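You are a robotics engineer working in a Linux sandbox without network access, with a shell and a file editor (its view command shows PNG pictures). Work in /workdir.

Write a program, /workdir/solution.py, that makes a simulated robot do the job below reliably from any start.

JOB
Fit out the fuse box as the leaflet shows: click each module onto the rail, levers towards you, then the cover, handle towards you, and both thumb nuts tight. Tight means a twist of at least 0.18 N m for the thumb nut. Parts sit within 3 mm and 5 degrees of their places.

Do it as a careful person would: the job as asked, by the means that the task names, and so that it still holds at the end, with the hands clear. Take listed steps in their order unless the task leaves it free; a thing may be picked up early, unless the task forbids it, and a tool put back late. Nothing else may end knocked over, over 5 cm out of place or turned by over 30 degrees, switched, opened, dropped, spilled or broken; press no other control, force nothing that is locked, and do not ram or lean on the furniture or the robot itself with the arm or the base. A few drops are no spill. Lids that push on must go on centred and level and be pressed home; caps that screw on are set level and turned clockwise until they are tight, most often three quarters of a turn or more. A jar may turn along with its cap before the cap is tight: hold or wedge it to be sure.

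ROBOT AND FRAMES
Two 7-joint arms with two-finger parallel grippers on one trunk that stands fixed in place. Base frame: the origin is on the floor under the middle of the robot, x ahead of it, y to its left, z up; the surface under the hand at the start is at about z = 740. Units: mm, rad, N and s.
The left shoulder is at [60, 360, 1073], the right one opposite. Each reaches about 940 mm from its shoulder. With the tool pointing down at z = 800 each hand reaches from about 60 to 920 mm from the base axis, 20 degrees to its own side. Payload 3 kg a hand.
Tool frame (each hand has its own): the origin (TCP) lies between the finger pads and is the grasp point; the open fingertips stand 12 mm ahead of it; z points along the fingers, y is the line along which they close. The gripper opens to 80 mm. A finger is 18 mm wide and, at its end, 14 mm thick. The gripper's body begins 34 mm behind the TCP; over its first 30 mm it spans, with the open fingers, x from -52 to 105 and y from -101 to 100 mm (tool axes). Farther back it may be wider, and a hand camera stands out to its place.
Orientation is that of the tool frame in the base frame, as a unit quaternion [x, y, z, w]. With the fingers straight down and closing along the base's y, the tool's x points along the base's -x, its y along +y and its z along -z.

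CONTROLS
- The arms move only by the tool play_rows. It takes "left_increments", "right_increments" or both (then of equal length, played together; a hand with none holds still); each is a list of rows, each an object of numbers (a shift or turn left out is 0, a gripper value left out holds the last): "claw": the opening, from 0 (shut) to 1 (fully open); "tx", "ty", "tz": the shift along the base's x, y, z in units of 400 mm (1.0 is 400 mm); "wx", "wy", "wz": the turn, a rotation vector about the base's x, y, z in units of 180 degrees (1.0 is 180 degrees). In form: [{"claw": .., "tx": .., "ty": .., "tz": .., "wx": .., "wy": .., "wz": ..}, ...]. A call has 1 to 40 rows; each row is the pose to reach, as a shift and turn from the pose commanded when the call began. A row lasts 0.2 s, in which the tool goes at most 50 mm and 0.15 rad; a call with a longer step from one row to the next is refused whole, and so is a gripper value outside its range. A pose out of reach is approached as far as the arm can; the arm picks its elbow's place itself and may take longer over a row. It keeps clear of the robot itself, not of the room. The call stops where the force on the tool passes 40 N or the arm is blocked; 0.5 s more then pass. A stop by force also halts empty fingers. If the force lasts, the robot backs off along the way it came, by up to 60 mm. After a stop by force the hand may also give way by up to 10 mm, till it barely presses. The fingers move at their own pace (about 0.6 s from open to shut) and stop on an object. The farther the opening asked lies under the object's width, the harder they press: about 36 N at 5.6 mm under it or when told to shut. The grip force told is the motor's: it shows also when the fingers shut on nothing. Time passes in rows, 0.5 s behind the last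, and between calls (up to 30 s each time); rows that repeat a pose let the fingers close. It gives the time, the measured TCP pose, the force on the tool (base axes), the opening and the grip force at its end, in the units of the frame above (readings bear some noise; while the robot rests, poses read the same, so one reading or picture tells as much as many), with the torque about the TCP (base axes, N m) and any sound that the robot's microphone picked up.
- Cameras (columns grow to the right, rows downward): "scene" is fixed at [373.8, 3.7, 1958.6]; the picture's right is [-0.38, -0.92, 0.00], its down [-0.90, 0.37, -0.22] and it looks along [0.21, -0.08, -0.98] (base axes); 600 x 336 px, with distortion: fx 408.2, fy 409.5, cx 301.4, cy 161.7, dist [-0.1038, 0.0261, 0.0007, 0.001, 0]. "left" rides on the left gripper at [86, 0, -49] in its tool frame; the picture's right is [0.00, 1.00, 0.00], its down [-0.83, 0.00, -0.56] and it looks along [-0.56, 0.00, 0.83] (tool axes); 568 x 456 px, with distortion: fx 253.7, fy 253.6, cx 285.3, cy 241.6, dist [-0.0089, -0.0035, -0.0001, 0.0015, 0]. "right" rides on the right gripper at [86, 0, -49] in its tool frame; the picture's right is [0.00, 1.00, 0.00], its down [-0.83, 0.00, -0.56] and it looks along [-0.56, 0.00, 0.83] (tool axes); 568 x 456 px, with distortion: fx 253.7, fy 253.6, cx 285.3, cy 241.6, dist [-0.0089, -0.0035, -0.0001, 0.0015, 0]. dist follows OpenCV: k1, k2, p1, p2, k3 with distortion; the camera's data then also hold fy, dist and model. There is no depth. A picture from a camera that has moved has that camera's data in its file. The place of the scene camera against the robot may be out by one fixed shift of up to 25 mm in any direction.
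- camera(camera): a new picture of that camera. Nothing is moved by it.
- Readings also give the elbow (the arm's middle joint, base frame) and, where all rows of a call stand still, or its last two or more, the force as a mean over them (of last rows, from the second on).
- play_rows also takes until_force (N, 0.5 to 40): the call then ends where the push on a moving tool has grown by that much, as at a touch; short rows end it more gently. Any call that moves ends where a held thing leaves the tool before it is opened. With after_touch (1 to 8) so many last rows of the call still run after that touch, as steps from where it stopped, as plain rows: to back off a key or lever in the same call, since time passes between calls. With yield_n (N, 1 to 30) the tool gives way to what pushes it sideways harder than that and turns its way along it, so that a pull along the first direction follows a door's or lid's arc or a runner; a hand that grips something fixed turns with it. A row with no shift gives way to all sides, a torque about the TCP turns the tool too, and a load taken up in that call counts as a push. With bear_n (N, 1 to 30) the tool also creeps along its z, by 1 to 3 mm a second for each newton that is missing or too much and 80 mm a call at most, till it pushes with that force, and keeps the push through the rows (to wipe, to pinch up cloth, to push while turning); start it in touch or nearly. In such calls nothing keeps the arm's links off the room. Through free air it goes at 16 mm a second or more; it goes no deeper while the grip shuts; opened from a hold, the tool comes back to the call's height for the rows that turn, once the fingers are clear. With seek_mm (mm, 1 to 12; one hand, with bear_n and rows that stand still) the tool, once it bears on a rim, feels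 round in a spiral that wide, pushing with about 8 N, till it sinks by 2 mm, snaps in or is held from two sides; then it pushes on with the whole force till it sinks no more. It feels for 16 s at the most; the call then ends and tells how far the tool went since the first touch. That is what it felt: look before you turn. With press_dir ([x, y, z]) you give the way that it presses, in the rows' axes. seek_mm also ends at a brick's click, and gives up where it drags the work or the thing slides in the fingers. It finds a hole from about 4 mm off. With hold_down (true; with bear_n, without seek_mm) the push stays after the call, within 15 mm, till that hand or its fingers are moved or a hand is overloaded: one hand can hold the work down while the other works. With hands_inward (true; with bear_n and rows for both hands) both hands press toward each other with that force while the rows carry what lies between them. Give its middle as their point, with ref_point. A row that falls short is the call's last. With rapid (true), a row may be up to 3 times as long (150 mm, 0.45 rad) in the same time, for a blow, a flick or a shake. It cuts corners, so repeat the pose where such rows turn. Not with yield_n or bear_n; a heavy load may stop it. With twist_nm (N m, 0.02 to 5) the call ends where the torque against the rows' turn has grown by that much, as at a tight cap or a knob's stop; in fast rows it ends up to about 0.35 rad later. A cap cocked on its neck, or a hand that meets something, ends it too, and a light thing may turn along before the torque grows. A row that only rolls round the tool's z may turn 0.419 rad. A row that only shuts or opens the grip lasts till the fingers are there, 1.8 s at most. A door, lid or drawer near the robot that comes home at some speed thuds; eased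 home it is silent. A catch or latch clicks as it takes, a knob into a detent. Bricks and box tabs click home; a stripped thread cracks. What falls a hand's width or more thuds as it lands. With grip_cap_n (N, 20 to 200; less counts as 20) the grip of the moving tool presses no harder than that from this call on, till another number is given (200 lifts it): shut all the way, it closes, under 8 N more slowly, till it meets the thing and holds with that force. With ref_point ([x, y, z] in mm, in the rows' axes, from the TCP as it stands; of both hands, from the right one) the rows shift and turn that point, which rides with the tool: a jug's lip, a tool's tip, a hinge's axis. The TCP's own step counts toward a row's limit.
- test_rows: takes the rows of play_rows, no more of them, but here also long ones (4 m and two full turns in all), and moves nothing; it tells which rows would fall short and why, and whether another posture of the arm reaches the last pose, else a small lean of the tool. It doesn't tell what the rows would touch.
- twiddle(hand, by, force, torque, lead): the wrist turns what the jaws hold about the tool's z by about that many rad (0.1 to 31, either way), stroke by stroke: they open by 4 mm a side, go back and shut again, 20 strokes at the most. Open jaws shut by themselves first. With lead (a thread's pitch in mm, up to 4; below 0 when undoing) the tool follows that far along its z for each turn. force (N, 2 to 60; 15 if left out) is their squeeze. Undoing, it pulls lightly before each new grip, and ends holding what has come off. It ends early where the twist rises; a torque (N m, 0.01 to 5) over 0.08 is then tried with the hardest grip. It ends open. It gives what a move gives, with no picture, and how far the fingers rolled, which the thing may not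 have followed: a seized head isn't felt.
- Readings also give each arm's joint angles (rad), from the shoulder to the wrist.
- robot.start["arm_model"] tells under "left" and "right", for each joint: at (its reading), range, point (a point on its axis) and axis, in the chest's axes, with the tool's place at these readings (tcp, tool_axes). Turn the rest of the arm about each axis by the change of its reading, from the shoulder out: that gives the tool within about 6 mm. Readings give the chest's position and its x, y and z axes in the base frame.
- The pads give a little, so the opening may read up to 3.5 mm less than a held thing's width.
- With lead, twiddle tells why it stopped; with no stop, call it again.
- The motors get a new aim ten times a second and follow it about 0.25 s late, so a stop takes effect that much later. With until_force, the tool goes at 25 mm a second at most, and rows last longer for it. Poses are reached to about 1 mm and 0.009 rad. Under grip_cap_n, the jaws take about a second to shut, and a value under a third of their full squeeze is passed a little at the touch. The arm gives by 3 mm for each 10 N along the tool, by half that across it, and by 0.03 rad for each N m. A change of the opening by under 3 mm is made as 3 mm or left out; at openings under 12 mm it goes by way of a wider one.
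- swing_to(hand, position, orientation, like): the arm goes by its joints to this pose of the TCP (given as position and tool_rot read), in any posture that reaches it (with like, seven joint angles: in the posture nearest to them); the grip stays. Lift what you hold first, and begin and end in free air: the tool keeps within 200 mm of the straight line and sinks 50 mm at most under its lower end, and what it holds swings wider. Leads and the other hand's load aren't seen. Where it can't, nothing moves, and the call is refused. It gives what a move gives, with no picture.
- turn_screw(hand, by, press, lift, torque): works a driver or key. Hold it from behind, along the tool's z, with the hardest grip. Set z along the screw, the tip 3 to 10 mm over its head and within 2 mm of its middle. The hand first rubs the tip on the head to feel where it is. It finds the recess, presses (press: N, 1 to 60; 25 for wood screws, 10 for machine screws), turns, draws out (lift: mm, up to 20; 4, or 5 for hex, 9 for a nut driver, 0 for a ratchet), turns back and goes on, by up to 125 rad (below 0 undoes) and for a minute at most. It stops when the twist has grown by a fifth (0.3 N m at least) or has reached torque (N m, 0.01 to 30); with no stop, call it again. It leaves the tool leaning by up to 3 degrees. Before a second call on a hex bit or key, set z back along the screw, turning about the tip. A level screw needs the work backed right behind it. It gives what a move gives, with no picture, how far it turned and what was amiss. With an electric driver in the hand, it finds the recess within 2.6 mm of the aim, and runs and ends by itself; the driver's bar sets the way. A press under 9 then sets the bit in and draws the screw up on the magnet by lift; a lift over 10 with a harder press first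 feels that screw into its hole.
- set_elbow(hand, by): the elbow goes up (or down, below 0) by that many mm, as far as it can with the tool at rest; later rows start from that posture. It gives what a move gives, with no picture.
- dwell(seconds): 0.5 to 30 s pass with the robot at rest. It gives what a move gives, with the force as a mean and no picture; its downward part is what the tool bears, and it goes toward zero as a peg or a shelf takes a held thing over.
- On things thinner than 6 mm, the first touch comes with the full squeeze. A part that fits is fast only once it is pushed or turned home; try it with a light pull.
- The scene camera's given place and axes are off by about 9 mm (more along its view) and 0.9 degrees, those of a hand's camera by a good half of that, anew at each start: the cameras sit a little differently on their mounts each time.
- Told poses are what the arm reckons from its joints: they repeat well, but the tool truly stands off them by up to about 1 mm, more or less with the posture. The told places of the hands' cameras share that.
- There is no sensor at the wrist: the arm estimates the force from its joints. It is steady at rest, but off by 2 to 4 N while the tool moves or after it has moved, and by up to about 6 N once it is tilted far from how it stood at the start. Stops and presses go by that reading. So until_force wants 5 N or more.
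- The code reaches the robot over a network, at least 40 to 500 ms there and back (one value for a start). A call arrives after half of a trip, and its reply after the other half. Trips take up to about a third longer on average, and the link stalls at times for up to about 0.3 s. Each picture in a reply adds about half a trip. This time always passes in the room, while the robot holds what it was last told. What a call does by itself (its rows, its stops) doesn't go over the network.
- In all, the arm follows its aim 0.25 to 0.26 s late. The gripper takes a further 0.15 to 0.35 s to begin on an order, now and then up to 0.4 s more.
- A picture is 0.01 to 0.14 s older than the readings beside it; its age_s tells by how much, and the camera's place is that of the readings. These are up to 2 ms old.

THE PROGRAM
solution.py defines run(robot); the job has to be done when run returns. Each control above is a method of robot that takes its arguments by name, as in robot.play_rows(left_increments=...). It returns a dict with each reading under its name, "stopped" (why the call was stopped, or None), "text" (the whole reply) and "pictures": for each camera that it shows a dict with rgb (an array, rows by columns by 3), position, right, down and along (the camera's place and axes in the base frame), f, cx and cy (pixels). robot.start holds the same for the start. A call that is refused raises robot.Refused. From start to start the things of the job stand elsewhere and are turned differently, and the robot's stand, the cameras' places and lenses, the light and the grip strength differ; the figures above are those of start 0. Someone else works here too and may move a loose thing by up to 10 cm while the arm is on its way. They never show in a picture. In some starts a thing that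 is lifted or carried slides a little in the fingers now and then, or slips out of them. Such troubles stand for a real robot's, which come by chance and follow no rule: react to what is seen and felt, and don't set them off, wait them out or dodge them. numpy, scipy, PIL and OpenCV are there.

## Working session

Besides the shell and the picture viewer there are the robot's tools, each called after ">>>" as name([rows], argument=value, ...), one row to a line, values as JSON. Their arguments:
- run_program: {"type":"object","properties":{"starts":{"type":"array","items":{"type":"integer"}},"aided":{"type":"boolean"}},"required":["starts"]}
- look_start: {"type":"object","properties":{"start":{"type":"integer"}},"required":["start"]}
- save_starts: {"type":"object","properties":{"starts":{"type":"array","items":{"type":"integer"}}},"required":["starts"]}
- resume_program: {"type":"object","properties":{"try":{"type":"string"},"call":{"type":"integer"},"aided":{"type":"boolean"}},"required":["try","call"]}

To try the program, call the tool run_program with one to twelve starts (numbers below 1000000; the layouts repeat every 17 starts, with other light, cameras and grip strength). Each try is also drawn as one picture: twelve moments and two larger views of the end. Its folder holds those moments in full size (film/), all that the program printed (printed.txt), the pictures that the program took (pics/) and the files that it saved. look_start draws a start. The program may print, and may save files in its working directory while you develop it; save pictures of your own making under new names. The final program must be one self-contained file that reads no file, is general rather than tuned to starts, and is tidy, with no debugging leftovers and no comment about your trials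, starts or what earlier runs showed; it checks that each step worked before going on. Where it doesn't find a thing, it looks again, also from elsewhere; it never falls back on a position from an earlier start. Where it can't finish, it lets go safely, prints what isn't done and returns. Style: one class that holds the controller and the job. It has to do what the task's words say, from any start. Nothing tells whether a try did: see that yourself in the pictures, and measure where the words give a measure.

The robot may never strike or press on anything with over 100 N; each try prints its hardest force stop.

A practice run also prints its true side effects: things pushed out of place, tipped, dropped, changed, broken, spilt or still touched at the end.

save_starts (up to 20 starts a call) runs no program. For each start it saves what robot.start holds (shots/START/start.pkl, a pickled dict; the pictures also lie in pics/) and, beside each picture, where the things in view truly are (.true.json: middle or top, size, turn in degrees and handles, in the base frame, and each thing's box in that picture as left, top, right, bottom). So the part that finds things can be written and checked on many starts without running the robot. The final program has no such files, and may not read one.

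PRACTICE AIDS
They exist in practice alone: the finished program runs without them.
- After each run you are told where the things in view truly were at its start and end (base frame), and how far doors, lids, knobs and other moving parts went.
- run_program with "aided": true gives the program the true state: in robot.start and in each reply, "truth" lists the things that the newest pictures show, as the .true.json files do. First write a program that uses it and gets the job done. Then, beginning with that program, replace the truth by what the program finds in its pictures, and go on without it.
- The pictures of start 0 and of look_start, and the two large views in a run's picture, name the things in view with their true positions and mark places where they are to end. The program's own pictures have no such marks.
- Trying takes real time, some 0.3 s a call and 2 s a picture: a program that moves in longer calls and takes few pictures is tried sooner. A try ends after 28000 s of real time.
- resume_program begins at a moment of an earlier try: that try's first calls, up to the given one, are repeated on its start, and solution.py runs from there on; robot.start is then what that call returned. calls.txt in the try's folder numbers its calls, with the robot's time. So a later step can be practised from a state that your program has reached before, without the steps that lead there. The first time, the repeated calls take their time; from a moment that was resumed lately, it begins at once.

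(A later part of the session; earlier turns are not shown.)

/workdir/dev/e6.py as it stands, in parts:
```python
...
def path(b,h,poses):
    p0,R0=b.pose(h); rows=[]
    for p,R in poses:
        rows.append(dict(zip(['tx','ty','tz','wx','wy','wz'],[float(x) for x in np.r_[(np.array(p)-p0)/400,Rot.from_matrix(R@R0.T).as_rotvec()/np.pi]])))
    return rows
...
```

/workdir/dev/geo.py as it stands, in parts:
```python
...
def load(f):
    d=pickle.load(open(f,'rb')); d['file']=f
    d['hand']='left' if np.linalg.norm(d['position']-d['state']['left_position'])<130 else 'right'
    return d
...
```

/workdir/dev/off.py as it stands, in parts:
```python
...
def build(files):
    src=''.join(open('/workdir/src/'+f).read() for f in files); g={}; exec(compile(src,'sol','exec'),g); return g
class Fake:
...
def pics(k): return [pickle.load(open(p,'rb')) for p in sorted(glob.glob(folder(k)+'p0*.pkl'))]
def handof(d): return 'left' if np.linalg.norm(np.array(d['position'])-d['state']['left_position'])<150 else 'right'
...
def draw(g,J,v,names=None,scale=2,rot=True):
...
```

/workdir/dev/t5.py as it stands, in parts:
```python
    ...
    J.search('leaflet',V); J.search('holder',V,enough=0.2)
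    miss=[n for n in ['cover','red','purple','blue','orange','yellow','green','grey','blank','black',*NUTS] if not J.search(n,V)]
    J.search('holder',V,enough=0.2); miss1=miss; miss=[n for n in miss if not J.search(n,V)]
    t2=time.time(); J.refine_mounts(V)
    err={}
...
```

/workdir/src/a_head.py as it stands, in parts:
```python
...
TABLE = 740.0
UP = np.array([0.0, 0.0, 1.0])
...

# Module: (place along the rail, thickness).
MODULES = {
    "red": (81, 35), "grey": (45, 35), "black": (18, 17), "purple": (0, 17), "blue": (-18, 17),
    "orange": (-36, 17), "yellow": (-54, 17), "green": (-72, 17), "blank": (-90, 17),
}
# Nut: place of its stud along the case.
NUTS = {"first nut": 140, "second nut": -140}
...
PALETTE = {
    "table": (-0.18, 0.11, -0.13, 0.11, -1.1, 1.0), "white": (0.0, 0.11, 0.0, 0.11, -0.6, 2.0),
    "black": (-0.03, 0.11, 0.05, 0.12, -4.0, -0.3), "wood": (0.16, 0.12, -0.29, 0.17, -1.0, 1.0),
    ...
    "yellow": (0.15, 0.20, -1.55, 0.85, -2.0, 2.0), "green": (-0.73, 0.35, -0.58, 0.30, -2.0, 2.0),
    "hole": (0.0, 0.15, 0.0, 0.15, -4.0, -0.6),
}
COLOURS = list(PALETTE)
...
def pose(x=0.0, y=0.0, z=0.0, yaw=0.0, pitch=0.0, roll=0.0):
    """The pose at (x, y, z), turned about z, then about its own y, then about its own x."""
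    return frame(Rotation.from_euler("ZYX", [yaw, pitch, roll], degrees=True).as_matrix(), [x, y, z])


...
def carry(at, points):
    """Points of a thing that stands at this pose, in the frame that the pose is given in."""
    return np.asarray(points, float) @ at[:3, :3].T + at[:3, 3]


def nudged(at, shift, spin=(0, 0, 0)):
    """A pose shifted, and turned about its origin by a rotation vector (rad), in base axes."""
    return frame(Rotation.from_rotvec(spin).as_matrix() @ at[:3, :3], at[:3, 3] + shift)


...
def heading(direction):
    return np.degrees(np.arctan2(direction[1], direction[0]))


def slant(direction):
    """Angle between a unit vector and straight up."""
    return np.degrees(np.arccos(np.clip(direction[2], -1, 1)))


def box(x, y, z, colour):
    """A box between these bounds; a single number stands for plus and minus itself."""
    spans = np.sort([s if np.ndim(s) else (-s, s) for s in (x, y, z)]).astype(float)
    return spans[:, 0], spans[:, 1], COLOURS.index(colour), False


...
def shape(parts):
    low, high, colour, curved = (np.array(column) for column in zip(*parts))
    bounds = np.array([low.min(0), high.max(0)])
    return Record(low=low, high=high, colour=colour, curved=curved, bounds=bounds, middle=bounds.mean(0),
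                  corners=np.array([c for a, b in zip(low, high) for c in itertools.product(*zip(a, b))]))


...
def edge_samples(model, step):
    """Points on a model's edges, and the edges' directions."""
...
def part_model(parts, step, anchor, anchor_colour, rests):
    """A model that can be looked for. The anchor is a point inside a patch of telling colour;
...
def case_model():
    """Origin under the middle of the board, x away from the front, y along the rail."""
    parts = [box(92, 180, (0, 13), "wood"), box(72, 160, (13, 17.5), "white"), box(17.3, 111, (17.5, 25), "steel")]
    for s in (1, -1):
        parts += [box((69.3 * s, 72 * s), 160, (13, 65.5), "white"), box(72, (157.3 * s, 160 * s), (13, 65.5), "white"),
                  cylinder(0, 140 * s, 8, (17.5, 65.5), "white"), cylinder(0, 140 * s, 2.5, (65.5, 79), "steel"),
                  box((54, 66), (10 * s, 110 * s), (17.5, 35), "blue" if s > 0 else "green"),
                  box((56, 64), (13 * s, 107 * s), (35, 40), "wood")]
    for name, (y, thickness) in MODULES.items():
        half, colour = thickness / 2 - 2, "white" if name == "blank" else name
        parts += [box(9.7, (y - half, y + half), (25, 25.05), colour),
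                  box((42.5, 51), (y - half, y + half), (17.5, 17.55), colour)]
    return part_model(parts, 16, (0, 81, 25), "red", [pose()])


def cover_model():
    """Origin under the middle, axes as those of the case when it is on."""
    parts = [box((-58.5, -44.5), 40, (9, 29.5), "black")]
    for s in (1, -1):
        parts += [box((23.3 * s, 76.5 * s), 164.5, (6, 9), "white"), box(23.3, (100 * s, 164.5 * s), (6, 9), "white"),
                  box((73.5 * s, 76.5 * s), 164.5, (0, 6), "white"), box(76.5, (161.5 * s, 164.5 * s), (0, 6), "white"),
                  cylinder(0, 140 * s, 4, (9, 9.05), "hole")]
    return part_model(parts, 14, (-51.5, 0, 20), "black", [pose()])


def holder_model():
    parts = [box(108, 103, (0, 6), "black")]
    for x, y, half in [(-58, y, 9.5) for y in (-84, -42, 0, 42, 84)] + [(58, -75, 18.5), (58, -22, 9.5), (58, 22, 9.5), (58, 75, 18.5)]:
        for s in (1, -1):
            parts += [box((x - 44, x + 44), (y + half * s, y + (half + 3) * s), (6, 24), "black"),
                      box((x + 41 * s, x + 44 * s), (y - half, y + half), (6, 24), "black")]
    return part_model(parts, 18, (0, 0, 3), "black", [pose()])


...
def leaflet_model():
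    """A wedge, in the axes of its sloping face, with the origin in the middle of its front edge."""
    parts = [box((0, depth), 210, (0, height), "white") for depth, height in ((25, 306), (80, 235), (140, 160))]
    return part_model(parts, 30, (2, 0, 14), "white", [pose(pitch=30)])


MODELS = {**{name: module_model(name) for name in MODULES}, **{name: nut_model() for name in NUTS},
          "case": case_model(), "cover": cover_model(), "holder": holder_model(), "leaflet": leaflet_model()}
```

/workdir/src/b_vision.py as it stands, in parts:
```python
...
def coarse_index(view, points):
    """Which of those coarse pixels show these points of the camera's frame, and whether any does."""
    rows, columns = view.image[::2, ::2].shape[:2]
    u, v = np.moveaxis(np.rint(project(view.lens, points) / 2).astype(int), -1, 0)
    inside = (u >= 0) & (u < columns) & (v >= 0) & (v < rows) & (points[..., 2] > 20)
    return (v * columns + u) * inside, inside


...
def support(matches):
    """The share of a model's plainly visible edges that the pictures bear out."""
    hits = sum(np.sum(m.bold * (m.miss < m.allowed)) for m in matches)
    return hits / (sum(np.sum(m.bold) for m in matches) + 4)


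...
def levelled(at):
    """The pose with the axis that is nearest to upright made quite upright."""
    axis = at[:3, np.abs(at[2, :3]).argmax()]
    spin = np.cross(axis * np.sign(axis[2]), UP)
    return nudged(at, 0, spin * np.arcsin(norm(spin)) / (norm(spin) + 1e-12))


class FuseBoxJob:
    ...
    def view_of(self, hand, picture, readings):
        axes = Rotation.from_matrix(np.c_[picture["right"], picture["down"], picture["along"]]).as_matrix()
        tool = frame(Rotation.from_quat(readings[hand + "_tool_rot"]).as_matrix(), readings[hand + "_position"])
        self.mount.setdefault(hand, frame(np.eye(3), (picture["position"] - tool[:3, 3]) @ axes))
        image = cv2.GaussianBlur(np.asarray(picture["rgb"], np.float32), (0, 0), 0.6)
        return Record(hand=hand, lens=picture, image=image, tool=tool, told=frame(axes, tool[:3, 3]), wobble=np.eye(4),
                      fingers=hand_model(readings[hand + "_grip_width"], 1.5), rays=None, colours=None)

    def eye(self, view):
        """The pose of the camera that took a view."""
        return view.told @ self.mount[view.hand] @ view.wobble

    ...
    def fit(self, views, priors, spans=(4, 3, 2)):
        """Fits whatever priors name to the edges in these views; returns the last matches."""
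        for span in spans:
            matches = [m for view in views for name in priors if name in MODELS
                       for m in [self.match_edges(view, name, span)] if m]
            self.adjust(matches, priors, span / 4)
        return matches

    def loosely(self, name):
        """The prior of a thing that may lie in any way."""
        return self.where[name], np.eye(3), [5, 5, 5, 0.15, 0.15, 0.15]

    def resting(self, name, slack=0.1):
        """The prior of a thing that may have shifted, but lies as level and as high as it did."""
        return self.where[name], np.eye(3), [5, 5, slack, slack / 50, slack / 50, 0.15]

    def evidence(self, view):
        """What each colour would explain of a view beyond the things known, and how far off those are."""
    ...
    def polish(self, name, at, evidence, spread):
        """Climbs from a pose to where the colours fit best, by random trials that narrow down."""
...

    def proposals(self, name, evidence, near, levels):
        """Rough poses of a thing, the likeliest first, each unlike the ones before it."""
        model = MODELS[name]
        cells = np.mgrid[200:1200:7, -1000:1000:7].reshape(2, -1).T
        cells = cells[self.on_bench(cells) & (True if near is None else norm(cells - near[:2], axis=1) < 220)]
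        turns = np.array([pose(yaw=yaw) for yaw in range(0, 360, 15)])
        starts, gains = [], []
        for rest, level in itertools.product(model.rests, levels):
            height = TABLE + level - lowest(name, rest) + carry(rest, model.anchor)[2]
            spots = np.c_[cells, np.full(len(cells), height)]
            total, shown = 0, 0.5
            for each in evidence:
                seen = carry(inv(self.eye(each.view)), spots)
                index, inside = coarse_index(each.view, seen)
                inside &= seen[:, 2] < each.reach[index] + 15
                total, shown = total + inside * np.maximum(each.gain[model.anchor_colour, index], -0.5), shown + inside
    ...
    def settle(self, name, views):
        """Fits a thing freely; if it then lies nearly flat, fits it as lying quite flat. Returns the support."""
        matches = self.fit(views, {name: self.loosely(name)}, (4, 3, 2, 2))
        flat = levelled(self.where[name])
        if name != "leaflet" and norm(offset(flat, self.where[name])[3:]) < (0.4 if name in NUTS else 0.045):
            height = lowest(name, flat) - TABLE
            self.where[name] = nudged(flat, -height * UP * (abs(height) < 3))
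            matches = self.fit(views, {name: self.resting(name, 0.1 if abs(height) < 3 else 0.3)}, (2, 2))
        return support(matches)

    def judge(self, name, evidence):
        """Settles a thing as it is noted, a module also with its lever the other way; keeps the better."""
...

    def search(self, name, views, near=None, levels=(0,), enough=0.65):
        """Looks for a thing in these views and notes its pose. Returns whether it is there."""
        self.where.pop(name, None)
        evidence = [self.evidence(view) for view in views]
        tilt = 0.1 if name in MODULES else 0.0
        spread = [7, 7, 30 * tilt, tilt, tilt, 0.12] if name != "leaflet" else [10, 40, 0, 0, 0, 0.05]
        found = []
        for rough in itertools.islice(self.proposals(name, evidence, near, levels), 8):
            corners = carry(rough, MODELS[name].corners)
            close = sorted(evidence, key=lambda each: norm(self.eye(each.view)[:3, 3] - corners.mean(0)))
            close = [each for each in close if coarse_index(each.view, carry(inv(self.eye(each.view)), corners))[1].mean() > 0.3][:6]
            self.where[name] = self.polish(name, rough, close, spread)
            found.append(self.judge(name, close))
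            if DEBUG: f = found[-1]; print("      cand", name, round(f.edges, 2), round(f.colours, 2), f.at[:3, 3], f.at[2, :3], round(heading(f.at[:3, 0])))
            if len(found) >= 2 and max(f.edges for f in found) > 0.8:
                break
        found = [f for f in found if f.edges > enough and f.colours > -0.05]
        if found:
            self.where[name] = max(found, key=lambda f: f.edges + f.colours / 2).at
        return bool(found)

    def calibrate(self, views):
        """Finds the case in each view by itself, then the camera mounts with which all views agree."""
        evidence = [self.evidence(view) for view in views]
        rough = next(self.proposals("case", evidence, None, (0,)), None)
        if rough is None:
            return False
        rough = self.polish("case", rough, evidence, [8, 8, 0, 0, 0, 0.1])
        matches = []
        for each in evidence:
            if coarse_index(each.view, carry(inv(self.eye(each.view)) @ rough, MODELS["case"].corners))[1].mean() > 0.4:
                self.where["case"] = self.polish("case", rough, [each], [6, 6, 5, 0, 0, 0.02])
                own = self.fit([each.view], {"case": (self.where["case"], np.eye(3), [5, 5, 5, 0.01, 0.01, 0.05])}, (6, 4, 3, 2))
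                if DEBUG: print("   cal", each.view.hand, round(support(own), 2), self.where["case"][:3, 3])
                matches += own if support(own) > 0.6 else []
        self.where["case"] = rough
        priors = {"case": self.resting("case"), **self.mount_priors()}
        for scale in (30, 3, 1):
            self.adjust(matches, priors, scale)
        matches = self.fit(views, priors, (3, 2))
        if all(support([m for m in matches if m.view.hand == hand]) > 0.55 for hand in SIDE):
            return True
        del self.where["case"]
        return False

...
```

View /workdir/start0/pics/000_scene.png

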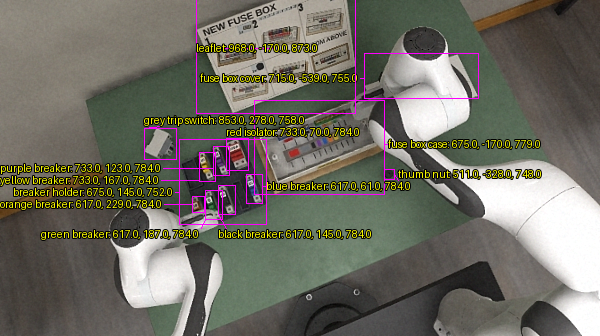

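```bash
cd /workdir/dev; export OMP_NUM_THREADS=1 OPENBLAS_NUM_THREADS=1; ls /tmp/gt*.pkl | wc -l; cat > /tmp/q.py <<'E'
import sys; sys.path.insert(0,'/workdir/dev')
from off import *
g=build(['a_head.py','b_vision.py']); globals().update({k:v for k,v in g.items() if not k.startswith('__')})
for k in range(17,34):
    G,_,_=pickle.load(open(f'/tmp/gt{k}.pkl','rb'))
    S=pickle.load(open(f'/workdir/shots/{k-17}/start.pkl','rb'))
    import json
    T=[t for f in glob.glob(f'/workdir/shots/{k-17}/pics/*.true.json') for t in (lambda j:j if isinstance(j,list) else j.get('things',j))(json.load(open(f)))]
    c0=[t['centre'][:2] for t in T if 'case' in t['name']][:1]
    c=G['case']; H=G['holder']
    d=[min(norm(carry(c,[0,y,0])[:2]-[60,360*s]) for s in (1,-1)) for y in (81,45,18,0,-18,-54,-90)]
    dl=[norm(carry(c,[0,y,0])[:2]-[60,360]) for y in (81,-90)]
    print(k,'case',c[:2,3],round(heading(c[:3,0]),1),c0,'worst',round(max(d)),'left',np.round(dl),'holder',H[:2,3],round(heading(H[:3,0])))
    print('    ',{n:(np.round((inv(H)@G[n])[:2,3]).astype(int).tolist(),round(heading((inv(H)@G[n])[:3,0])),round(slant(G[n][:3,2]))) for n in MODULES})
E
python3 /tmp/q.py
```

```text
17
17 case [ 674.61 -170.24] -0.1 [[675.0, -170.0]] worst 672 left [761. 873.] holder [674.85 144.94] 0
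     {'red': ([58, -75], 0, 1), 'grey': ([206, 158], 134, 90), 'black': ([-58, 0], 0, 0), 'purple': ([58, -22], 0, 0), 'blue': ([-58, -84], 0, 0), 'orange': ([-58, 84], 0, 0), 'yellow': ([58, 22], 0, 0), 'green': ([-58, 42], 0, 0), 'blank': ([-184, 200], 53, 90)}
18 case [710.21   6.8 ] -0.0 [[710.0, 7.0]] worst 740 left [705. 787.] holder [710.16 322.09] 0
     {'red': ([58, -76], 0, 1), 'grey': ([155, 134], -101, 89), 'black': ([-58, 0], 0, 0), 'purple': ([58, -22], 0, 0), 'blue': ([-58, -84], 0, 0), 'orange': ([-58, 84], 0, 0), 'yellow': ([58, 22], 0, 0), 'green': ([-58, 42], 0, 0), 'blank': ([-217, -34], 7, 90)}
19 case [674.81 -99.42] -0.0 [[675.0, -99.0]] worst 703 left [722. 825.] holder [679.87 250.55] 19
     {'red': ([-287, -23], -133, 90), 'grey': ([210, -41], -127, 89), 'black': ([-58, 0], 0, 0), 'purple': ([58, -22], 0, 0), 'blue': ([-58, -84], 0, 0), 'orange': ([-57, 84], 0, 0), 'yellow': ([58, 22], 0, 0), 'green': ([-58, 42], 0, 0), 'blank': ([-58, -41], 0, 1)}
20 case [745.43 -99.02] -0.0 [[745.0, -99.0]] worst 766 left [783. 878.] holder [737.9  219.13] 2
     {'red': ([58, -75], 0, 1), 'grey': ([-165, 212], -177, 90), 'black': ([-58, 0], 0, 0), 'purple': ([58, -22], 0, 0), 'blue': ([-58, -84], 0, 0), 'orange': ([-58, 84], 0, 0), 'yellow': ([58, 22], 0, 0), 'green': ([-58, 42], 0, 0), 'blank': ([-250, -160], -166, 90)}
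21 case [780.97   7.04] 0.0 [[781.0, 7.0]] worst 803 left [771. 846.] holder [862.71 348.95] -23
     {'red': ([58, -75], 0, 1), 'grey': ([-184, -241], 27, 89), 'black': ([-58, 0], 0, 0), 'purple': ([58, -22], 0, 0), 'blue': ([-58, -84], 0, 0), 'orange': ([-58, 84], 0, 0), 'yellow': ([58, 22], 0, 0), 'green': ([-58, 42], 0, 0), 'blank': ([-272, -24], 177, 90)}
22 case [ 674.6  -169.77] -0.0 [[675.0, -170.0]] worst 672 left [761. 873.] holder [618.87 155.2 ] 13
     {'red': ([180, -65], 92, 86), 'grey': ([112, 195], 124, 92), 'black': ([-58, 1], 0, 0), 'purple': ([58, -22], 0, 0), 'blue': ([-58, -84], 0, 0), 'orange': ([-58, 84], 0, 0), 'yellow': ([58, 22], 0, 0), 'green': ([-58, 42], 0, 0), 'blank': ([6, 112], 173, 79)}
23 case [781.1  -64.09] -0.0 [[781.0, -64.0]] worst 799 left [799. 886.] holder [669.08 252.62] 6
     {'red': ([58, -75], 0, 0), 'grey': ([231, 202], -158, 89), 'black': ([-58, 0], 0, 0), 'purple': ([58, -22], 0, 0), 'blue': ([-58, -84], 0, 0), 'orange': ([-58, 84], 0, 0), 'yellow': ([58, 22], 0, 0), 'green': ([-58, 42], 0, 0), 'blank': ([-58, -42], 0, 0)}
24 case [638.92 -64.13] -0.0 [[639.0, -64.0]] worst 673 left [673. 774.] holder [639.86 268.67] -3
     {'red': ([183, 15], -20, 89), 'grey': ([59, 186], 90, 90), 'black': ([-58, 0], 0, 0), 'purple': ([58, -22], 0, 0), 'blue': ([-58, -84], 0, 0), 'orange': ([-58, 83], 0, 0), 'yellow': ([58, 22], 0, 0), 'green': ([-58, 42], 0, 0), 'blank': ([-253, -174], -83, 90)}
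25 case [ 674.79 -170.17] -0.0 [[675.0, -170.0]] worst 672 left [761. 873.] holder [674.9 145.7] 0
     {'red': ([167, -134], 40, 83), 'grey': ([161, 210], -145, 89), 'black': ([-58, 0], 0, 0), 'purple': ([58, -22], 0, 0), 'blue': ([-58, -84], 0, 0), 'orange': ([-58, 84], 0, 0), 'yellow': ([58, 22], 0, 0), 'green': ([-58, 42], 0, 0), 'blank': ([-164, 157], -103, 90)}
26 case [ 781.09 -205.04] -0.0 [[781.0, -205.0]] worst 759 left [868. 974.] holder [766.77 126.09] -1
     {'red': ([59, -75], 0, 1), 'grey': ([85, 171], -5, 89), 'black': ([-58, 0], 0, 0), 'purple': ([58, -22], 0, 0), 'blue': ([-58, -84], 0, 0), 'orange': ([-58, 84], 0, 0), 'yellow': ([58, 22], 0, 0), 'green': ([-58, 42], 0, 0), 'blank': ([-204, -16], -133, 90)}
27 case [638.95 -64.01] -0.1 [[639.0, -64.0]] worst 673 left [673. 774.] holder [639.04 251.15] 0
     {'red': ([58, -75], 0, 1), 'grey': ([-98, 199], 147, 90), 'black': ([-58, 0], 0, 0), 'purple': ([58, -22], 0, 0), 'blue': ([-58, -84], 0, 0), 'orange': ([-58, 84], 0, 0), 'yellow': ([58, 22], 0, 0), 'green': ([-58, 42], 0, 0), 'blank': ([-204, -181], -169, 90)}
28 case [745.74 -28.25] 0.0 [[745.0, -28.0]] worst 770 left [751. 836.] holder [725.12 293.06] 9
     {'red': ([59, -75], 0, 1), 'grey': ([11, 208], 66, 90), 'black': ([-58, 0], 0, 0), 'purple': ([58, -22], 0, 0), 'blue': ([-58, -84], 0, 0), 'orange': ([-58, 84], 0, 0), 'yellow': ([58, 22], 0, 0), 'green': ([-58, 42], 0, 0), 'blank': ([-293, -26], 25, 90)}
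29 case [ 709.78 -205.11] -0.0 [[710.0, -205.0]] worst 691 left [810. 923.] holder [716.72 140.51] -3
     {'red': ([110, -101], 117, 88), 'grey': ([153, 64], -102, 89), 'black': ([-58, 0], 0, 0), 'purple': ([58, -22], 0, 0), 'blue': ([-58, -84], 0, 0), 'orange': ([-58, 84], 0, 0), 'yellow': ([58, 22], 0, 0), 'green': ([-58, 42], 0, 0), 'blank': ([-248, -201], -29, 90)}
30 case [674.85 -28.21] -0.0 [[675.0, -28.0]] worst 707 left [687. 779.] holder [674.27 304.05] 8
     {'red': ([58, -75], 0, 0), 'grey': ([281, 53], 55, 90), 'black': ([-58, 0], 0, 0), 'purple': ([58, -22], 0, 0), 'blue': ([-58, -84], 0, 0), 'orange': ([-58, 84], 0, 0), 'yellow': ([58, 22], 0, 0), 'green': ([-58, 42], 0, 0), 'blank': ([-265, -61], 42, 89)}
31 case [781.26 -63.74] 0.0 [[781.0, -64.0]] worst 799 left [799. 886.] holder [780.97 251.05] 0
     {'red': ([-219, -109], -96, 89), 'grey': ([59, 75], 0, 1), 'black': ([-58, 0], 0, 0), 'purple': ([58, -22], 0, 0), 'blue': ([-58, -84], 0, 0), 'orange': ([-58, 84], 0, 0), 'yellow': ([58, 22], 0, 0), 'green': ([-58, 42], 0, 0), 'blank': ([41, 175], 143, 90)}
32 case [ 675.11 -169.59] 0.0 [[675.0, -170.0]] worst 672 left [761. 873.] holder [677.79 156.04] 0
     {'red': ([114, -90], -123, 90), 'grey': ([126, 181], 140, 90), 'black': ([-58, 0], 0, 0), 'purple': ([58, -22], 0, 0), 'blue': ([-58, -84], 0, 0), 'orange': ([-58, 84], 0, 0), 'yellow': ([58, 22], 0, 0), 'green': ([-58, 42], 0, 0), 'blank': ([-210, 74], 100, 90)}
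33 case [ 674.7  -169.71] 0.0 [[675.0, -170.0]] worst 672 left [761. 873.] holder [539.36 130.46] 17
     {'red': ([58, -75], 0, 0), 'grey': ([273, -18], 3, 89), 'black': ([-58, 0], 0, 0), 'purple': ([58, -22], 0, 0), 'blue': ([-58, -84], 0, 0), 'orange': ([-58, 84], 0, 0), 'yellow': ([58, 22], 0, 0), 'green': ([-58, 42], 0, 0), 'blank': ([-58, -41], 0, 1)}
```

```bash
cd /workdir; python3 - <<'E'
import re
a=open('src/a_head.py').read()
a=a.replace('''# Module: (place along the rail, thickness).
MODULES = {
    "red": (81, 35), "grey": (45, 35), "black": (18, 17), "purple": (0, 17), "blue": (-18, 17),
    "orange": (-36, 17), "yellow": (-54, 17), "green": (-72, 17), "blank": (-90, 17),
}
''','''# Module: (place along the rail, thickness, middle of its pocket in the holder).
MODULES = {
    "black": (18, 17, (-58, 0)), "purple": (0, 17, (58, -22)), "blue": (-18, 17, (-58, -84)),
    "orange": (-36, 17, (-58, 84)), "yellow": (-54, 17, (58, 22)), "green": (-72, 17, (-58, 42)),
    "blank": (-90, 17, (-58, -42)), "grey": (45, 35, (58, 75)), "red": (81, 35, (58, -75)),
}
''')
a=a.replace('for name, (y, thickness) in MODULES.items():','for name, (y, thickness, _) in MODULES.items():')
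a=a.replace('''    for x, y, half in [(-58, y, 9.5) for y in (-84, -42, 0, 42, 84)] + [(58, -75, 18.5), (58, -22, 9.5), (58, 22, 9.5), (58, 75, 18.5)]:
        for s in (1, -1):
''','''    for _, thickness, (x, y) in MODULES.values():
        half = thickness / 2 + 1
        for s in (1, -1):
''')
a=a.replace('''    "hole": (0.0, 0.15, 0.0, 0.15, -4.0, -0.6),
''','''    "hole": (0.0, 0.15, 0.0, 0.15, -4.0, -0.6), "sheen": (-0.03, 0.11, 0.05, 0.12, -4.0, 0.3),
''')
a=a.replace('"white": (0.0, 0.11, 0.0, 0.11, -0.6, 2.0)','"white": (0.0, 0.11, 0.0, 0.11, -0.8, 2.0)')
a=a.replace('parts = [box((-58.5, -44.5), 40, (9, 29.5), "black")]','parts = [box((-58.5, -44.5), 40, (9, 29.5), "sheen")]')
a=a.replace('return part_model(parts, 14, (-51.5, 0, 20), "black", [pose()])','return part_model(parts, 14, (50, 0, 8), "white", [pose()])')
a=a.replace('''    return part_model(parts, 30, (2, 0, 14), "white", [pose(pitch=30)])
''','''    model = part_model(parts, 30, (2, 0, 14), "white", [pose(pitch=30)])
    model.edges = edge_samples(shape([box((0, 0.1), 210, (0, 306), "white")]), 10)
    return model
''')
open('src/a_head.py','w').write(a)
b=open('src/b_vision.py').read()
b=b.replace('''    def proposals(self, name, evidence, near, levels):
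''','''    def proposals(self, name, evidence, near, levels, rests):
''').replace('itertools.product(model.rests, levels)','itertools.product(rests, levels)')
b=b.replace('self.proposals("case", evidence, None, (0,))','self.proposals("case", evidence, None, (0,), MODELS["case"].rests)')
b=b.replace('''        matches = self.fit(views, {name: self.loosely(name)}, (4, 3, 2, 2))
        flat = levelled(self.where[name])
        if name != "leaflet" and norm(''','''        if name in ("leaflet", "holder", "case"):
            return support(self.fit(views, {name: self.resting(name)}, (6, 4, 3, 2)))
        matches = self.fit(views, {name: self.loosely(name)}, (4, 3, 2, 2))
        flat = levelled(self.where[name])
        if norm(''')
old=b[b.index('    def search(self'):b.index('    def calibrate')]
new='''    def hints(self, name):
        """Poses of a thing that follow from other things: modules in their pockets, and the holder round them."""
        if name in MODULES and "holder" in self.where:
            return [self.where["holder"] @ pose(*MODULES[name][2], 6)]
        standing = [other for other in MODULES if other in self.where and slant(self.where[other][:3, 2]) < 5
                    and abs(self.where[other][2, 3] - TABLE - 6) < 3]
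        guesses = [levelled(self.where[other]) @ inv(pose(*MODULES[other][2])) for other in standing[:3] if name == "holder"]
        return [nudged(at, (TABLE - at[2, 3]) * UP) for at in guesses]

    def candidates(self, name, evidence, near, levels, hints):
        """Yields judged poses of a thing: first the hints, then what the colours suggest."""
        model = MODELS[name]
        tilt = 0.1 if name in MODULES else 0.0
        spread = [7, 7, 30 * tilt, tilt, tilt, 0.12] if name != "leaflet" else [10, 40, 0, 0, 0, 0.05]
        groups = [model.rests[:1], model.rests[1:]] if name in NUTS else [model.rests]
        proposed = (at for rests in groups for at in itertools.islice(self.proposals(name, evidence, near, levels, rests), 8))
        for count, rough in enumerate(itertools.chain(hints, proposed)):
            corners = carry(rough, model.corners)
            close = sorted(evidence, key=lambda each: norm(self.eye(each.view)[:3, 3] - corners.mean(0)))
            close = [each for each in close if coarse_index(each.view, carry(inv(self.eye(each.view)), corners))[1].mean() > 0.3][:6]
            self.where[name] = rough if count < len(hints) else self.polish(name, rough, close, spread)
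            yield self.judge(name, close)

    def search(self, name, views, near=None, levels=(0,), enough=0.65, hints=()):
        """Looks for a thing in these views and notes its pose. Returns whether it is there."""
        self.where.pop(name, None)
        hints = [*hints, *self.hints(name)]
        found = []
        for count, each in enumerate(self.candidates(name, [self.evidence(view) for view in views], near, levels, hints)):
            if DEBUG > 1: f = each; print("      cand", name, round(f.edges, 2), round(f.colours, 2), f.at[:3, 3], f.at[2, :3], round(heading(f.at[:3, 0])))
            found += [each] if each.edges > enough and each.colours > -0.1 else []
            if count != len(hints) and any(f.edges > 0.78 for f in found):
                break
        if found:
            best = max(found, key=lambda f: f.edges + f.colours / 2)
            if DEBUG: print("    found", name, round(best.edges, 2), round(best.colours, 2), best.at[:3, 3].round(1), best.at[2, :3].round(2), round(heading(best.at[:3, 0])), "of", count + 1)
            self.where[name] = best.at
        return bool(found)

'''
b=b.replace(old,new)
open('src/b_vision.py','w').write(b)
t=open('dev/t5.py').read()
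t=t.replace('''    miss=[n for n in ['cover','red','purple','blue','orange','yellow','green','grey','blank','black',*NUTS] if not J.search(n,V)]
    J.search('holder',V,enough=0.2); miss1=miss; miss=[n for n in miss if not J.search(n,V)]
''','''    miss=[n for n in ['cover','purple','blue','orange','yellow','green'] if not J.search(n,V)]
    J.search('holder',V,enough=0.2); miss1=miss; miss=[n for n in miss+['black','red','grey','blank',*NUTS] if not J.search(n,V)]
''')
open('dev/t5.py','w').write(t)
E
cd dev; export OMP_NUM_THREADS=1 OPENBLAS_NUM_THREADS=1; (D=1 python3 t5.py 17 18 19 20 21 22 23 24 25 > /tmp/o1.txt 2>&1 &  D=1 python3 t5.py 26 27 28 29 30 31 32 33 > /tmp/o2.txt 2>&1; wait); grep -h -v '^   ' /tmp/o1.txt /tmp/o2.txt | grep -E 'missing|Error|line' | sed 's/mount chg.*)\] t/t/'
```

```text
17 True missing [] [] err {} t 2 23 2
18 True missing [] [] err {} t 2 20 1
19 True missing [] [] err {'yellow': (0.5, 2)} t 2 25 1
20 True missing [] [] err {} t 2 23 2
21 True missing [] [] err {} t 2 23 2
22 True missing [] [] err {'grey': (5.7, 99), 'blank': (4.9, 93)} t 2 28 1
23 True missing [] [] err {} t 2 26 1
24 True missing [] [] err {'second nut': (757.2, 0)} t 2 22 1
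25 True missing [] [] err {} t 3 27 1
26 True missing [] [] err {'leaflet': (39.6, 1)} t 2 19 2
27 True missing [] [] err {'leaflet': (11.4, 1)} t 2 23 1
28 True missing [] [] err {'second nut': (1.6, 0)} t 2 17 2
29 True missing [] [] err {'leaflet': (14.4, 1), 'red': (2.1, 173)} t 3 21 1
30 True missing [] [] err {} t 2 20 2
31 True missing [] [] err {} t 2 18 2
32 True missing [] [] err {'leaflet': (14.8, 0)} t 2 25 1
33 True missing [] [] err {'leaflet': (14.2, 1)} t 2 24 1
```

```bash
cd /workdir/dev; export OMP_NUM_THREADS=1 OPENBLAS_NUM_THREADS=1; cat /tmp/o1.txt /tmp/o2.txt | grep -E 'found|missing' | awk '/missing/{print $1, s; s=""} /found/{ if ($3=="nut") s=s" "substr($2,1,2)":"$4"/"$5; else s=s" "substr($2,1,3)":"$3"/"$4}'; D=2 python3 t5.py 24 | grep -E 'nut'
```

```text
17  lea:0.88/0.37 hol:0.58/0.23 cov:0.9/1.05 pur:0.81/0.19 blu:0.89/0.38 ora:0.85/0.27 yel:0.89/0.26 gre:0.88/0.18 hol:0.78/0.37 bla:0.86/0.13 red:0.95/0.47 gre:0.87/0.55 bla:0.83/0.82 fi:0.74/0.58 se:0.74/0.34
18  lea:0.76/0.32 hol:0.43/0.16 cov:0.94/0.9 pur:0.92/0.21 blu:0.94/0.46 ora:0.78/0.23 yel:0.86/0.26 gre:0.89/0.12 hol:0.79/0.29 bla:0.92/0.2 red:0.92/0.38 gre:0.86/0.47 bla:0.66/0.89 fi:0.79/0.55 se:0.8/0.41
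19  lea:0.93/0.38 hol:0.44/0.25 cov:0.91/1.07 pur:0.77/0.27 blu:0.78/0.36 ora:0.8/0.23 yel:0.81/0.29 gre:0.79/0.12 hol:0.8/0.34 bla:0.88/0.07 red:0.89/0.61 gre:0.85/0.61 bla:0.91/0.2 fi:0.72/0.51 se:0.74/0.39
20  lea:0.83/0.25 cov:0.81/1.0 pur:0.69/0.19 blu:0.77/0.4 ora:0.76/0.34 yel:0.7/0.27 gre:0.78/0.26 hol:0.83/0.34 bla:0.94/0.19 red:0.88/0.41 gre:0.81/0.51 bla:0.71/0.99 fi:0.7/0.46 se:0.65/0.45
21  lea:0.84/0.24 hol:0.51/0.12 cov:0.95/0.89 pur:0.78/0.13 blu:0.9/0.27 ora:0.72/0.11 yel:0.86/0.15 gre:0.81/0.11 hol:0.83/0.22 bla:0.97/0.25 red:0.96/0.4 gre:0.89/0.58 bla:0.8/0.96 fi:0.86/0.54 se:0.69/0.64
22  lea:0.92/0.43 hol:0.38/0.3 cov:0.89/0.87 pur:0.83/0.23 blu:0.86/0.35 ora:0.71/0.22 yel:0.75/0.29 gre:0.79/0.19 hol:0.64/0.43 bla:0.88/0.14 red:0.85/0.7 gre:0.86/0.68 bla:0.85/0.94 fi:0.74/0.48 se:0.68/0.25
23  lea:0.8/0.17 hol:0.33/0.06 cov:0.71/0.74 pur:0.81/0.2 blu:0.82/0.41 ora:0.83/0.26 yel:0.82/0.28 gre:0.81/0.18 hol:0.8/0.21 bla:0.85/0.12 red:0.95/0.45 gre:0.83/0.49 bla:0.93/0.15 fi:0.74/0.52 se:0.71/0.55
24  lea:0.81/0.38 hol:0.35/0.16 cov:0.84/1.12 pur:0.81/0.33 blu:0.8/0.36 ora:0.77/0.24 yel:0.86/0.3 gre:0.73/0.21 hol:0.68/0.4 bla:0.88/0.21 red:0.92/0.6 gre:0.81/0.6 bla:0.78/0.81 fi:0.77/0.51 se:0.79/0.07
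25  lea:0.87/0.32 hol:0.58/0.31 cov:0.89/0.89 pur:0.85/0.29 blu:0.93/0.39 ora:0.84/0.3 yel:0.9/0.27 gre:0.93/0.17 hol:0.87/0.44 bla:0.92/0.16 red:0.93/0.61 gre:0.9/0.55 bla:0.83/0.89 fi:0.71/0.55 se:0.77/0.39
26  lea:0.8/0.22 hol:0.62/0.21 cov:0.86/0.79 pur:0.85/0.26 blu:0.95/0.42 ora:0.93/0.34 yel:0.82/0.3 gre:0.91/0.23 hol:0.79/0.37 bla:0.92/0.13 red:0.89/0.42 gre:0.89/0.56 bla:0.84/1.03 fi:0.8/0.51 se:0.76/0.55
27  lea:0.82/0.41 hol:0.33/0.07 cov:0.93/1.13 pur:0.8/0.23 blu:0.85/0.31 ora:0.89/0.25 yel:0.85/0.3 gre:0.77/0.18 hol:0.79/0.26 bla:0.92/0.22 red:0.94/0.46 gre:0.8/0.44 bla:0.83/0.83 fi:0.75/0.28 se:0.66/0.33
28  lea:0.79/0.26 hol:0.74/0.11 cov:0.82/0.91 pur:0.91/0.23 blu:0.91/0.45 ora:0.94/0.26 yel:0.93/0.33 gre:0.92/0.18 hol:0.86/0.33 bla:0.95/0.16 red:0.91/0.36 gre:0.88/0.55 bla:0.78/0.85 fi:0.79/0.57 se:0.72/0.56
29  lea:0.84/0.29 hol:0.56/0.24 cov:0.92/1.02 pur:0.94/0.36 blu:0.97/0.42 ora:0.97/0.33 yel:0.92/0.26 gre:0.96/0.27 hol:0.83/0.44 bla:0.91/0.18 red:0.94/0.62 gre:0.84/0.64 bla:0.81/0.96 fi:0.77/0.46 se:0.7/0.52
30  lea:0.87/0.36 hol:0.43/0.13 cov:0.92/1.01 pur:0.88/0.22 blu:0.95/0.42 ora:0.92/0.18 yel:0.88/0.27 gre:0.88/0.13 hol:0.86/0.31 bla:0.95/0.18 red:0.92/0.39 gre:0.88/0.43 bla:0.69/0.77 fi:0.75/0.38 se:0.71/0.28
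31  lea:0.88/0.22 hol:0.79/0.18 cov:0.92/0.72 pur:0.92/0.4 blu:0.95/0.45 ora:0.91/0.29 yel:0.89/0.28 gre:0.94/0.24 hol:0.9/0.33 bla:0.97/0.18 red:0.95/0.76 gre:0.89/0.38 bla:0.88/0.79 fi:0.7/0.47 se:0.69/0.46
32  lea:0.8/0.43 hol:0.51/0.29 cov:0.89/0.89 pur:0.88/0.27 blu:0.93/0.37 ora:0.9/0.37 yel:0.89/0.34 gre:0.94/0.23 hol:0.81/0.44 bla:0.93/0.19 red:0.88/0.66 gre:0.86/0.53 bla:0.77/0.84 fi:0.82/0.54 se:0.78/0.48
33  lea:0.87/0.36 hol:0.42/0.08 cov:0.83/0.97 pur:0.79/0.12 blu:0.87/0.24 ora:0.85/0.28 yel:0.81/0.21 gre:0.85/0.17 hol:0.79/0.2 bla:0.86/0.12 red:0.86/0.33 gre:0.78/0.61 bla:0.78/0.2 fi:0.7/0.36 se:0.72/0.28
      cand first nut 0.77 0.51 [ 543.79 -306.16  739.96] [ 0. -0.  1.] -11
      cand first nut 0.76 0.51 [ 543.79 -306.15  739.96] [-0.  0.  1.] 169
      cand first nut 0.77 0.51 [ 543.79 -306.15  739.96] [0. 0. 1.] -105
      cand first nut 0.77 0.49 [ 543.8  -306.14  739.96] [-0. -0.  1.] 81
      cand first nut 0.52 0.06 [650.04 442.9  740.05] [ 0. -0.  1.] -79
      cand first nut 0.63 0.06 [649.75 443.17 740.05] [-0.  0.  1.] 101
      cand first nut 0.8 0.07 [649.59 443.42 740.05] [-0. -0.  1.] 16
    found first nut 0.77 0.51 [ 543.8 -306.2  740. ] [0. 0. 1.] -105 of 7
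      cand second nut 0.79 0.07 [649.36 443.49 740.05] [-0.  0.  1.] 106
      cand second nut 0.79 0.07 [649.52 443.25 740.05] [ 0. -0.  1.] -78
    found second nut 0.79 0.07 [649.5 443.3 740.1] [ 0. -0.  1.] -78 of 2
24 True missing [] [] err {'second nut': (757.2, 0)} mount chg [array([ 0.33,  0.28, -0.28]), array([ 0.4 , -1.32, -0.19])] t 2 24 1
```

```bash
cd /workdir/dev; export OMP_NUM_THREADS=1 OPENBLAS_NUM_THREADS=1; cat > /tmp/q.py <<'E'
import sys; sys.path.insert(0,'/workdir/dev')
from off import *
g=build(['a_head.py','b_vision.py']); globals().update({k:v for k,v in g.items() if not k.startswith('__')})
ims=[]
for k in range(17,34):
    G,_,_=pickle.load(open(f'/tmp/gt{k}.pkl','rb')); P=pics(k); J=FuseBoxJob(Fake({})); V=[J.view_of(handof(d),d,d['state']) for d in P]
    J.where,J.mount,J.bench,J.bench_colour=pickle.load(open(f'/tmp/est{k}.pkl','rb'))
    T=[t for d in P for t in (d['truth'] or []) if 'leaf' in t['name']][:1]
    print(k,G['leaflet'][:3,3],J.where['leaflet'][:3,3],round(heading(J.where['leaflet'][:3,0]),1),[t['centre'] for t in T],J.bench.astype(int).tolist())
    if k in (26,29): ims.append(np.hstack([draw(g,J,V[i],scale=1.4) for i in (3,9,10)]))
cv2.imwrite('/tmp/a.png',np.vstack(ims))
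E
python3 /tmp/q.py
```

```text
17 [ 872.33 -170.    743.66] [ 874.89 -169.42  740.04] -0.0 [[968.0, -170.0, 873.0]] [[1100, 470], [320, 470], [300, 410], [290, -810], [300, -820], [1010, -820], [1070, -810], [1100, -770]]
18 [902.39  12.65 744.66] [907.11   9.12 740.02] 1.0 [[999.0, 15.0, 873.0]] [[1070, 640], [330, 640], [330, -640], [1080, -650], [1120, -580], [1130, -440], [1140, 460], [1110, 570]]
19 [872.18 -99.14 744.21] [875.1  -95.33 739.98] -0.3 [[968.0, -99.0, 873.0]] [[1100, 540], [290, 540], [290, -740], [960, -740], [1080, -730], [1090, -690]]
20 [940.95 -77.54 744.64] [944.46 -78.4  740.02] 0.0 [[1038.0, -78.0, 873.0]] [[1180, 540], [980, 550], [370, 540], [360, 510], [360, -750], [1170, -760], [1180, -680]]
21 [972.37 -23.23 745.32] [976.79 -30.41 739.99] 1.4 [[1070.0, -21.0, 873.0]] [[1220, -640], [1200, 550], [1080, 650], [400, 650], [400, -640], [520, -650], [1200, -650]]
22 [ 872.07 -169.51  743.87] [ 875.18 -168.6   740.05] 0.3 [[968.0, -170.0, 873.0]] [[1080, 460], [1040, 470], [340, 470], [290, 400], [300, -800], [1020, -800], [1080, -660], [1100, 440]]
23 [974.83 -37.37 744.4 ] [978.7  -37.32 740.03] 1.6 [[1072.0, -35.0, 873.0]] [[1200, -700], [1190, 400], [1160, 480], [1090, 560], [400, 570], [400, -710]]
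24 [836.13 -64.12 743.77] [838.91 -71.73 740.01] 0.2 [[933.0, -64.0, 873.0]] [[1050, 570], [840, 580], [270, 570], [260, -260], [270, -590], [290, -700], [950, -700], [1050, -690], [1060, 560]]
25 [ 872.88 -169.91  743.49] [ 874.72 -168.81  740.03] -0.1 [[968.0, -170.0, 873.0]] [[1090, 470], [400, 480], [330, 460], [290, 400], [290, -810], [1070, -810], [1080, -780], [1100, 460]]
26 [ 971.39 -214.13  744.74] [ 974.85 -254.1   740.01] -1.3 [[1069.0, -216.0, 873.0]] [[1140, 440], [1060, 450], [460, 450], [400, 440], [410, -840], [830, -840], [1070, -830], [1190, -810], [1210, 350], [1200, 390]]
27 [ 837.53 -102.91  743.14] [839.7  -93.27 740.03] 0.1 [[934.0, -103.0, 873.0]] [[1070, 590], [260, 590], [250, -710], [1070, -720], [1080, 580]]
28 [939.21 -61.35 744.86] [943.78 -58.16 740.01] 0.6 [[1036.0, -61.0, 873.0]] [[1180, -680], [1150, 590], [1030, 610], [370, 610], [360, -680]]
29 [ 907.65 -204.92  743.44] [ 909.83 -218.02  740.03] -0.1 [[1004.0, -205.0, 873.0]] [[1080, -840], [1120, -770], [1130, -720], [1120, 360], [1100, 400], [1010, 440], [350, 440], [330, 400], [330, -830], [380, -850]]
30 [872.06 -28.28 744.45] [874.98 -28.34 740.02] 0.0 [[968.0, -28.0, 873.0]] [[1090, 560], [1020, 600], [960, 610], [300, 610], [290, -670], [1080, -670], [1090, -660]]
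31 [975.25 -77.28 744.86] [980.05 -84.11 739.99] -1.5 [[1072.0, -80.0, 873.0]] [[1190, 590], [410, 580], [410, -700], [1210, -700], [1210, 380]]
32 [ 872.32 -169.17  744.26] [ 875.02 -182.67  740.01] -0.2 [[968.0, -170.0, 873.0]] [[1110, 480], [360, 480], [300, 470], [290, 400], [300, -810], [970, -810], [1080, -800], [1100, -640]]
33 [ 865.96 -224.61  743.94] [ 868.21 -237.52  740.01] -0.8 [[962.0, -226.0, 873.0]] [[1100, 460], [540, 480], [290, 470], [300, -800], [1080, -810], [1090, -770], [1110, 410]]
```

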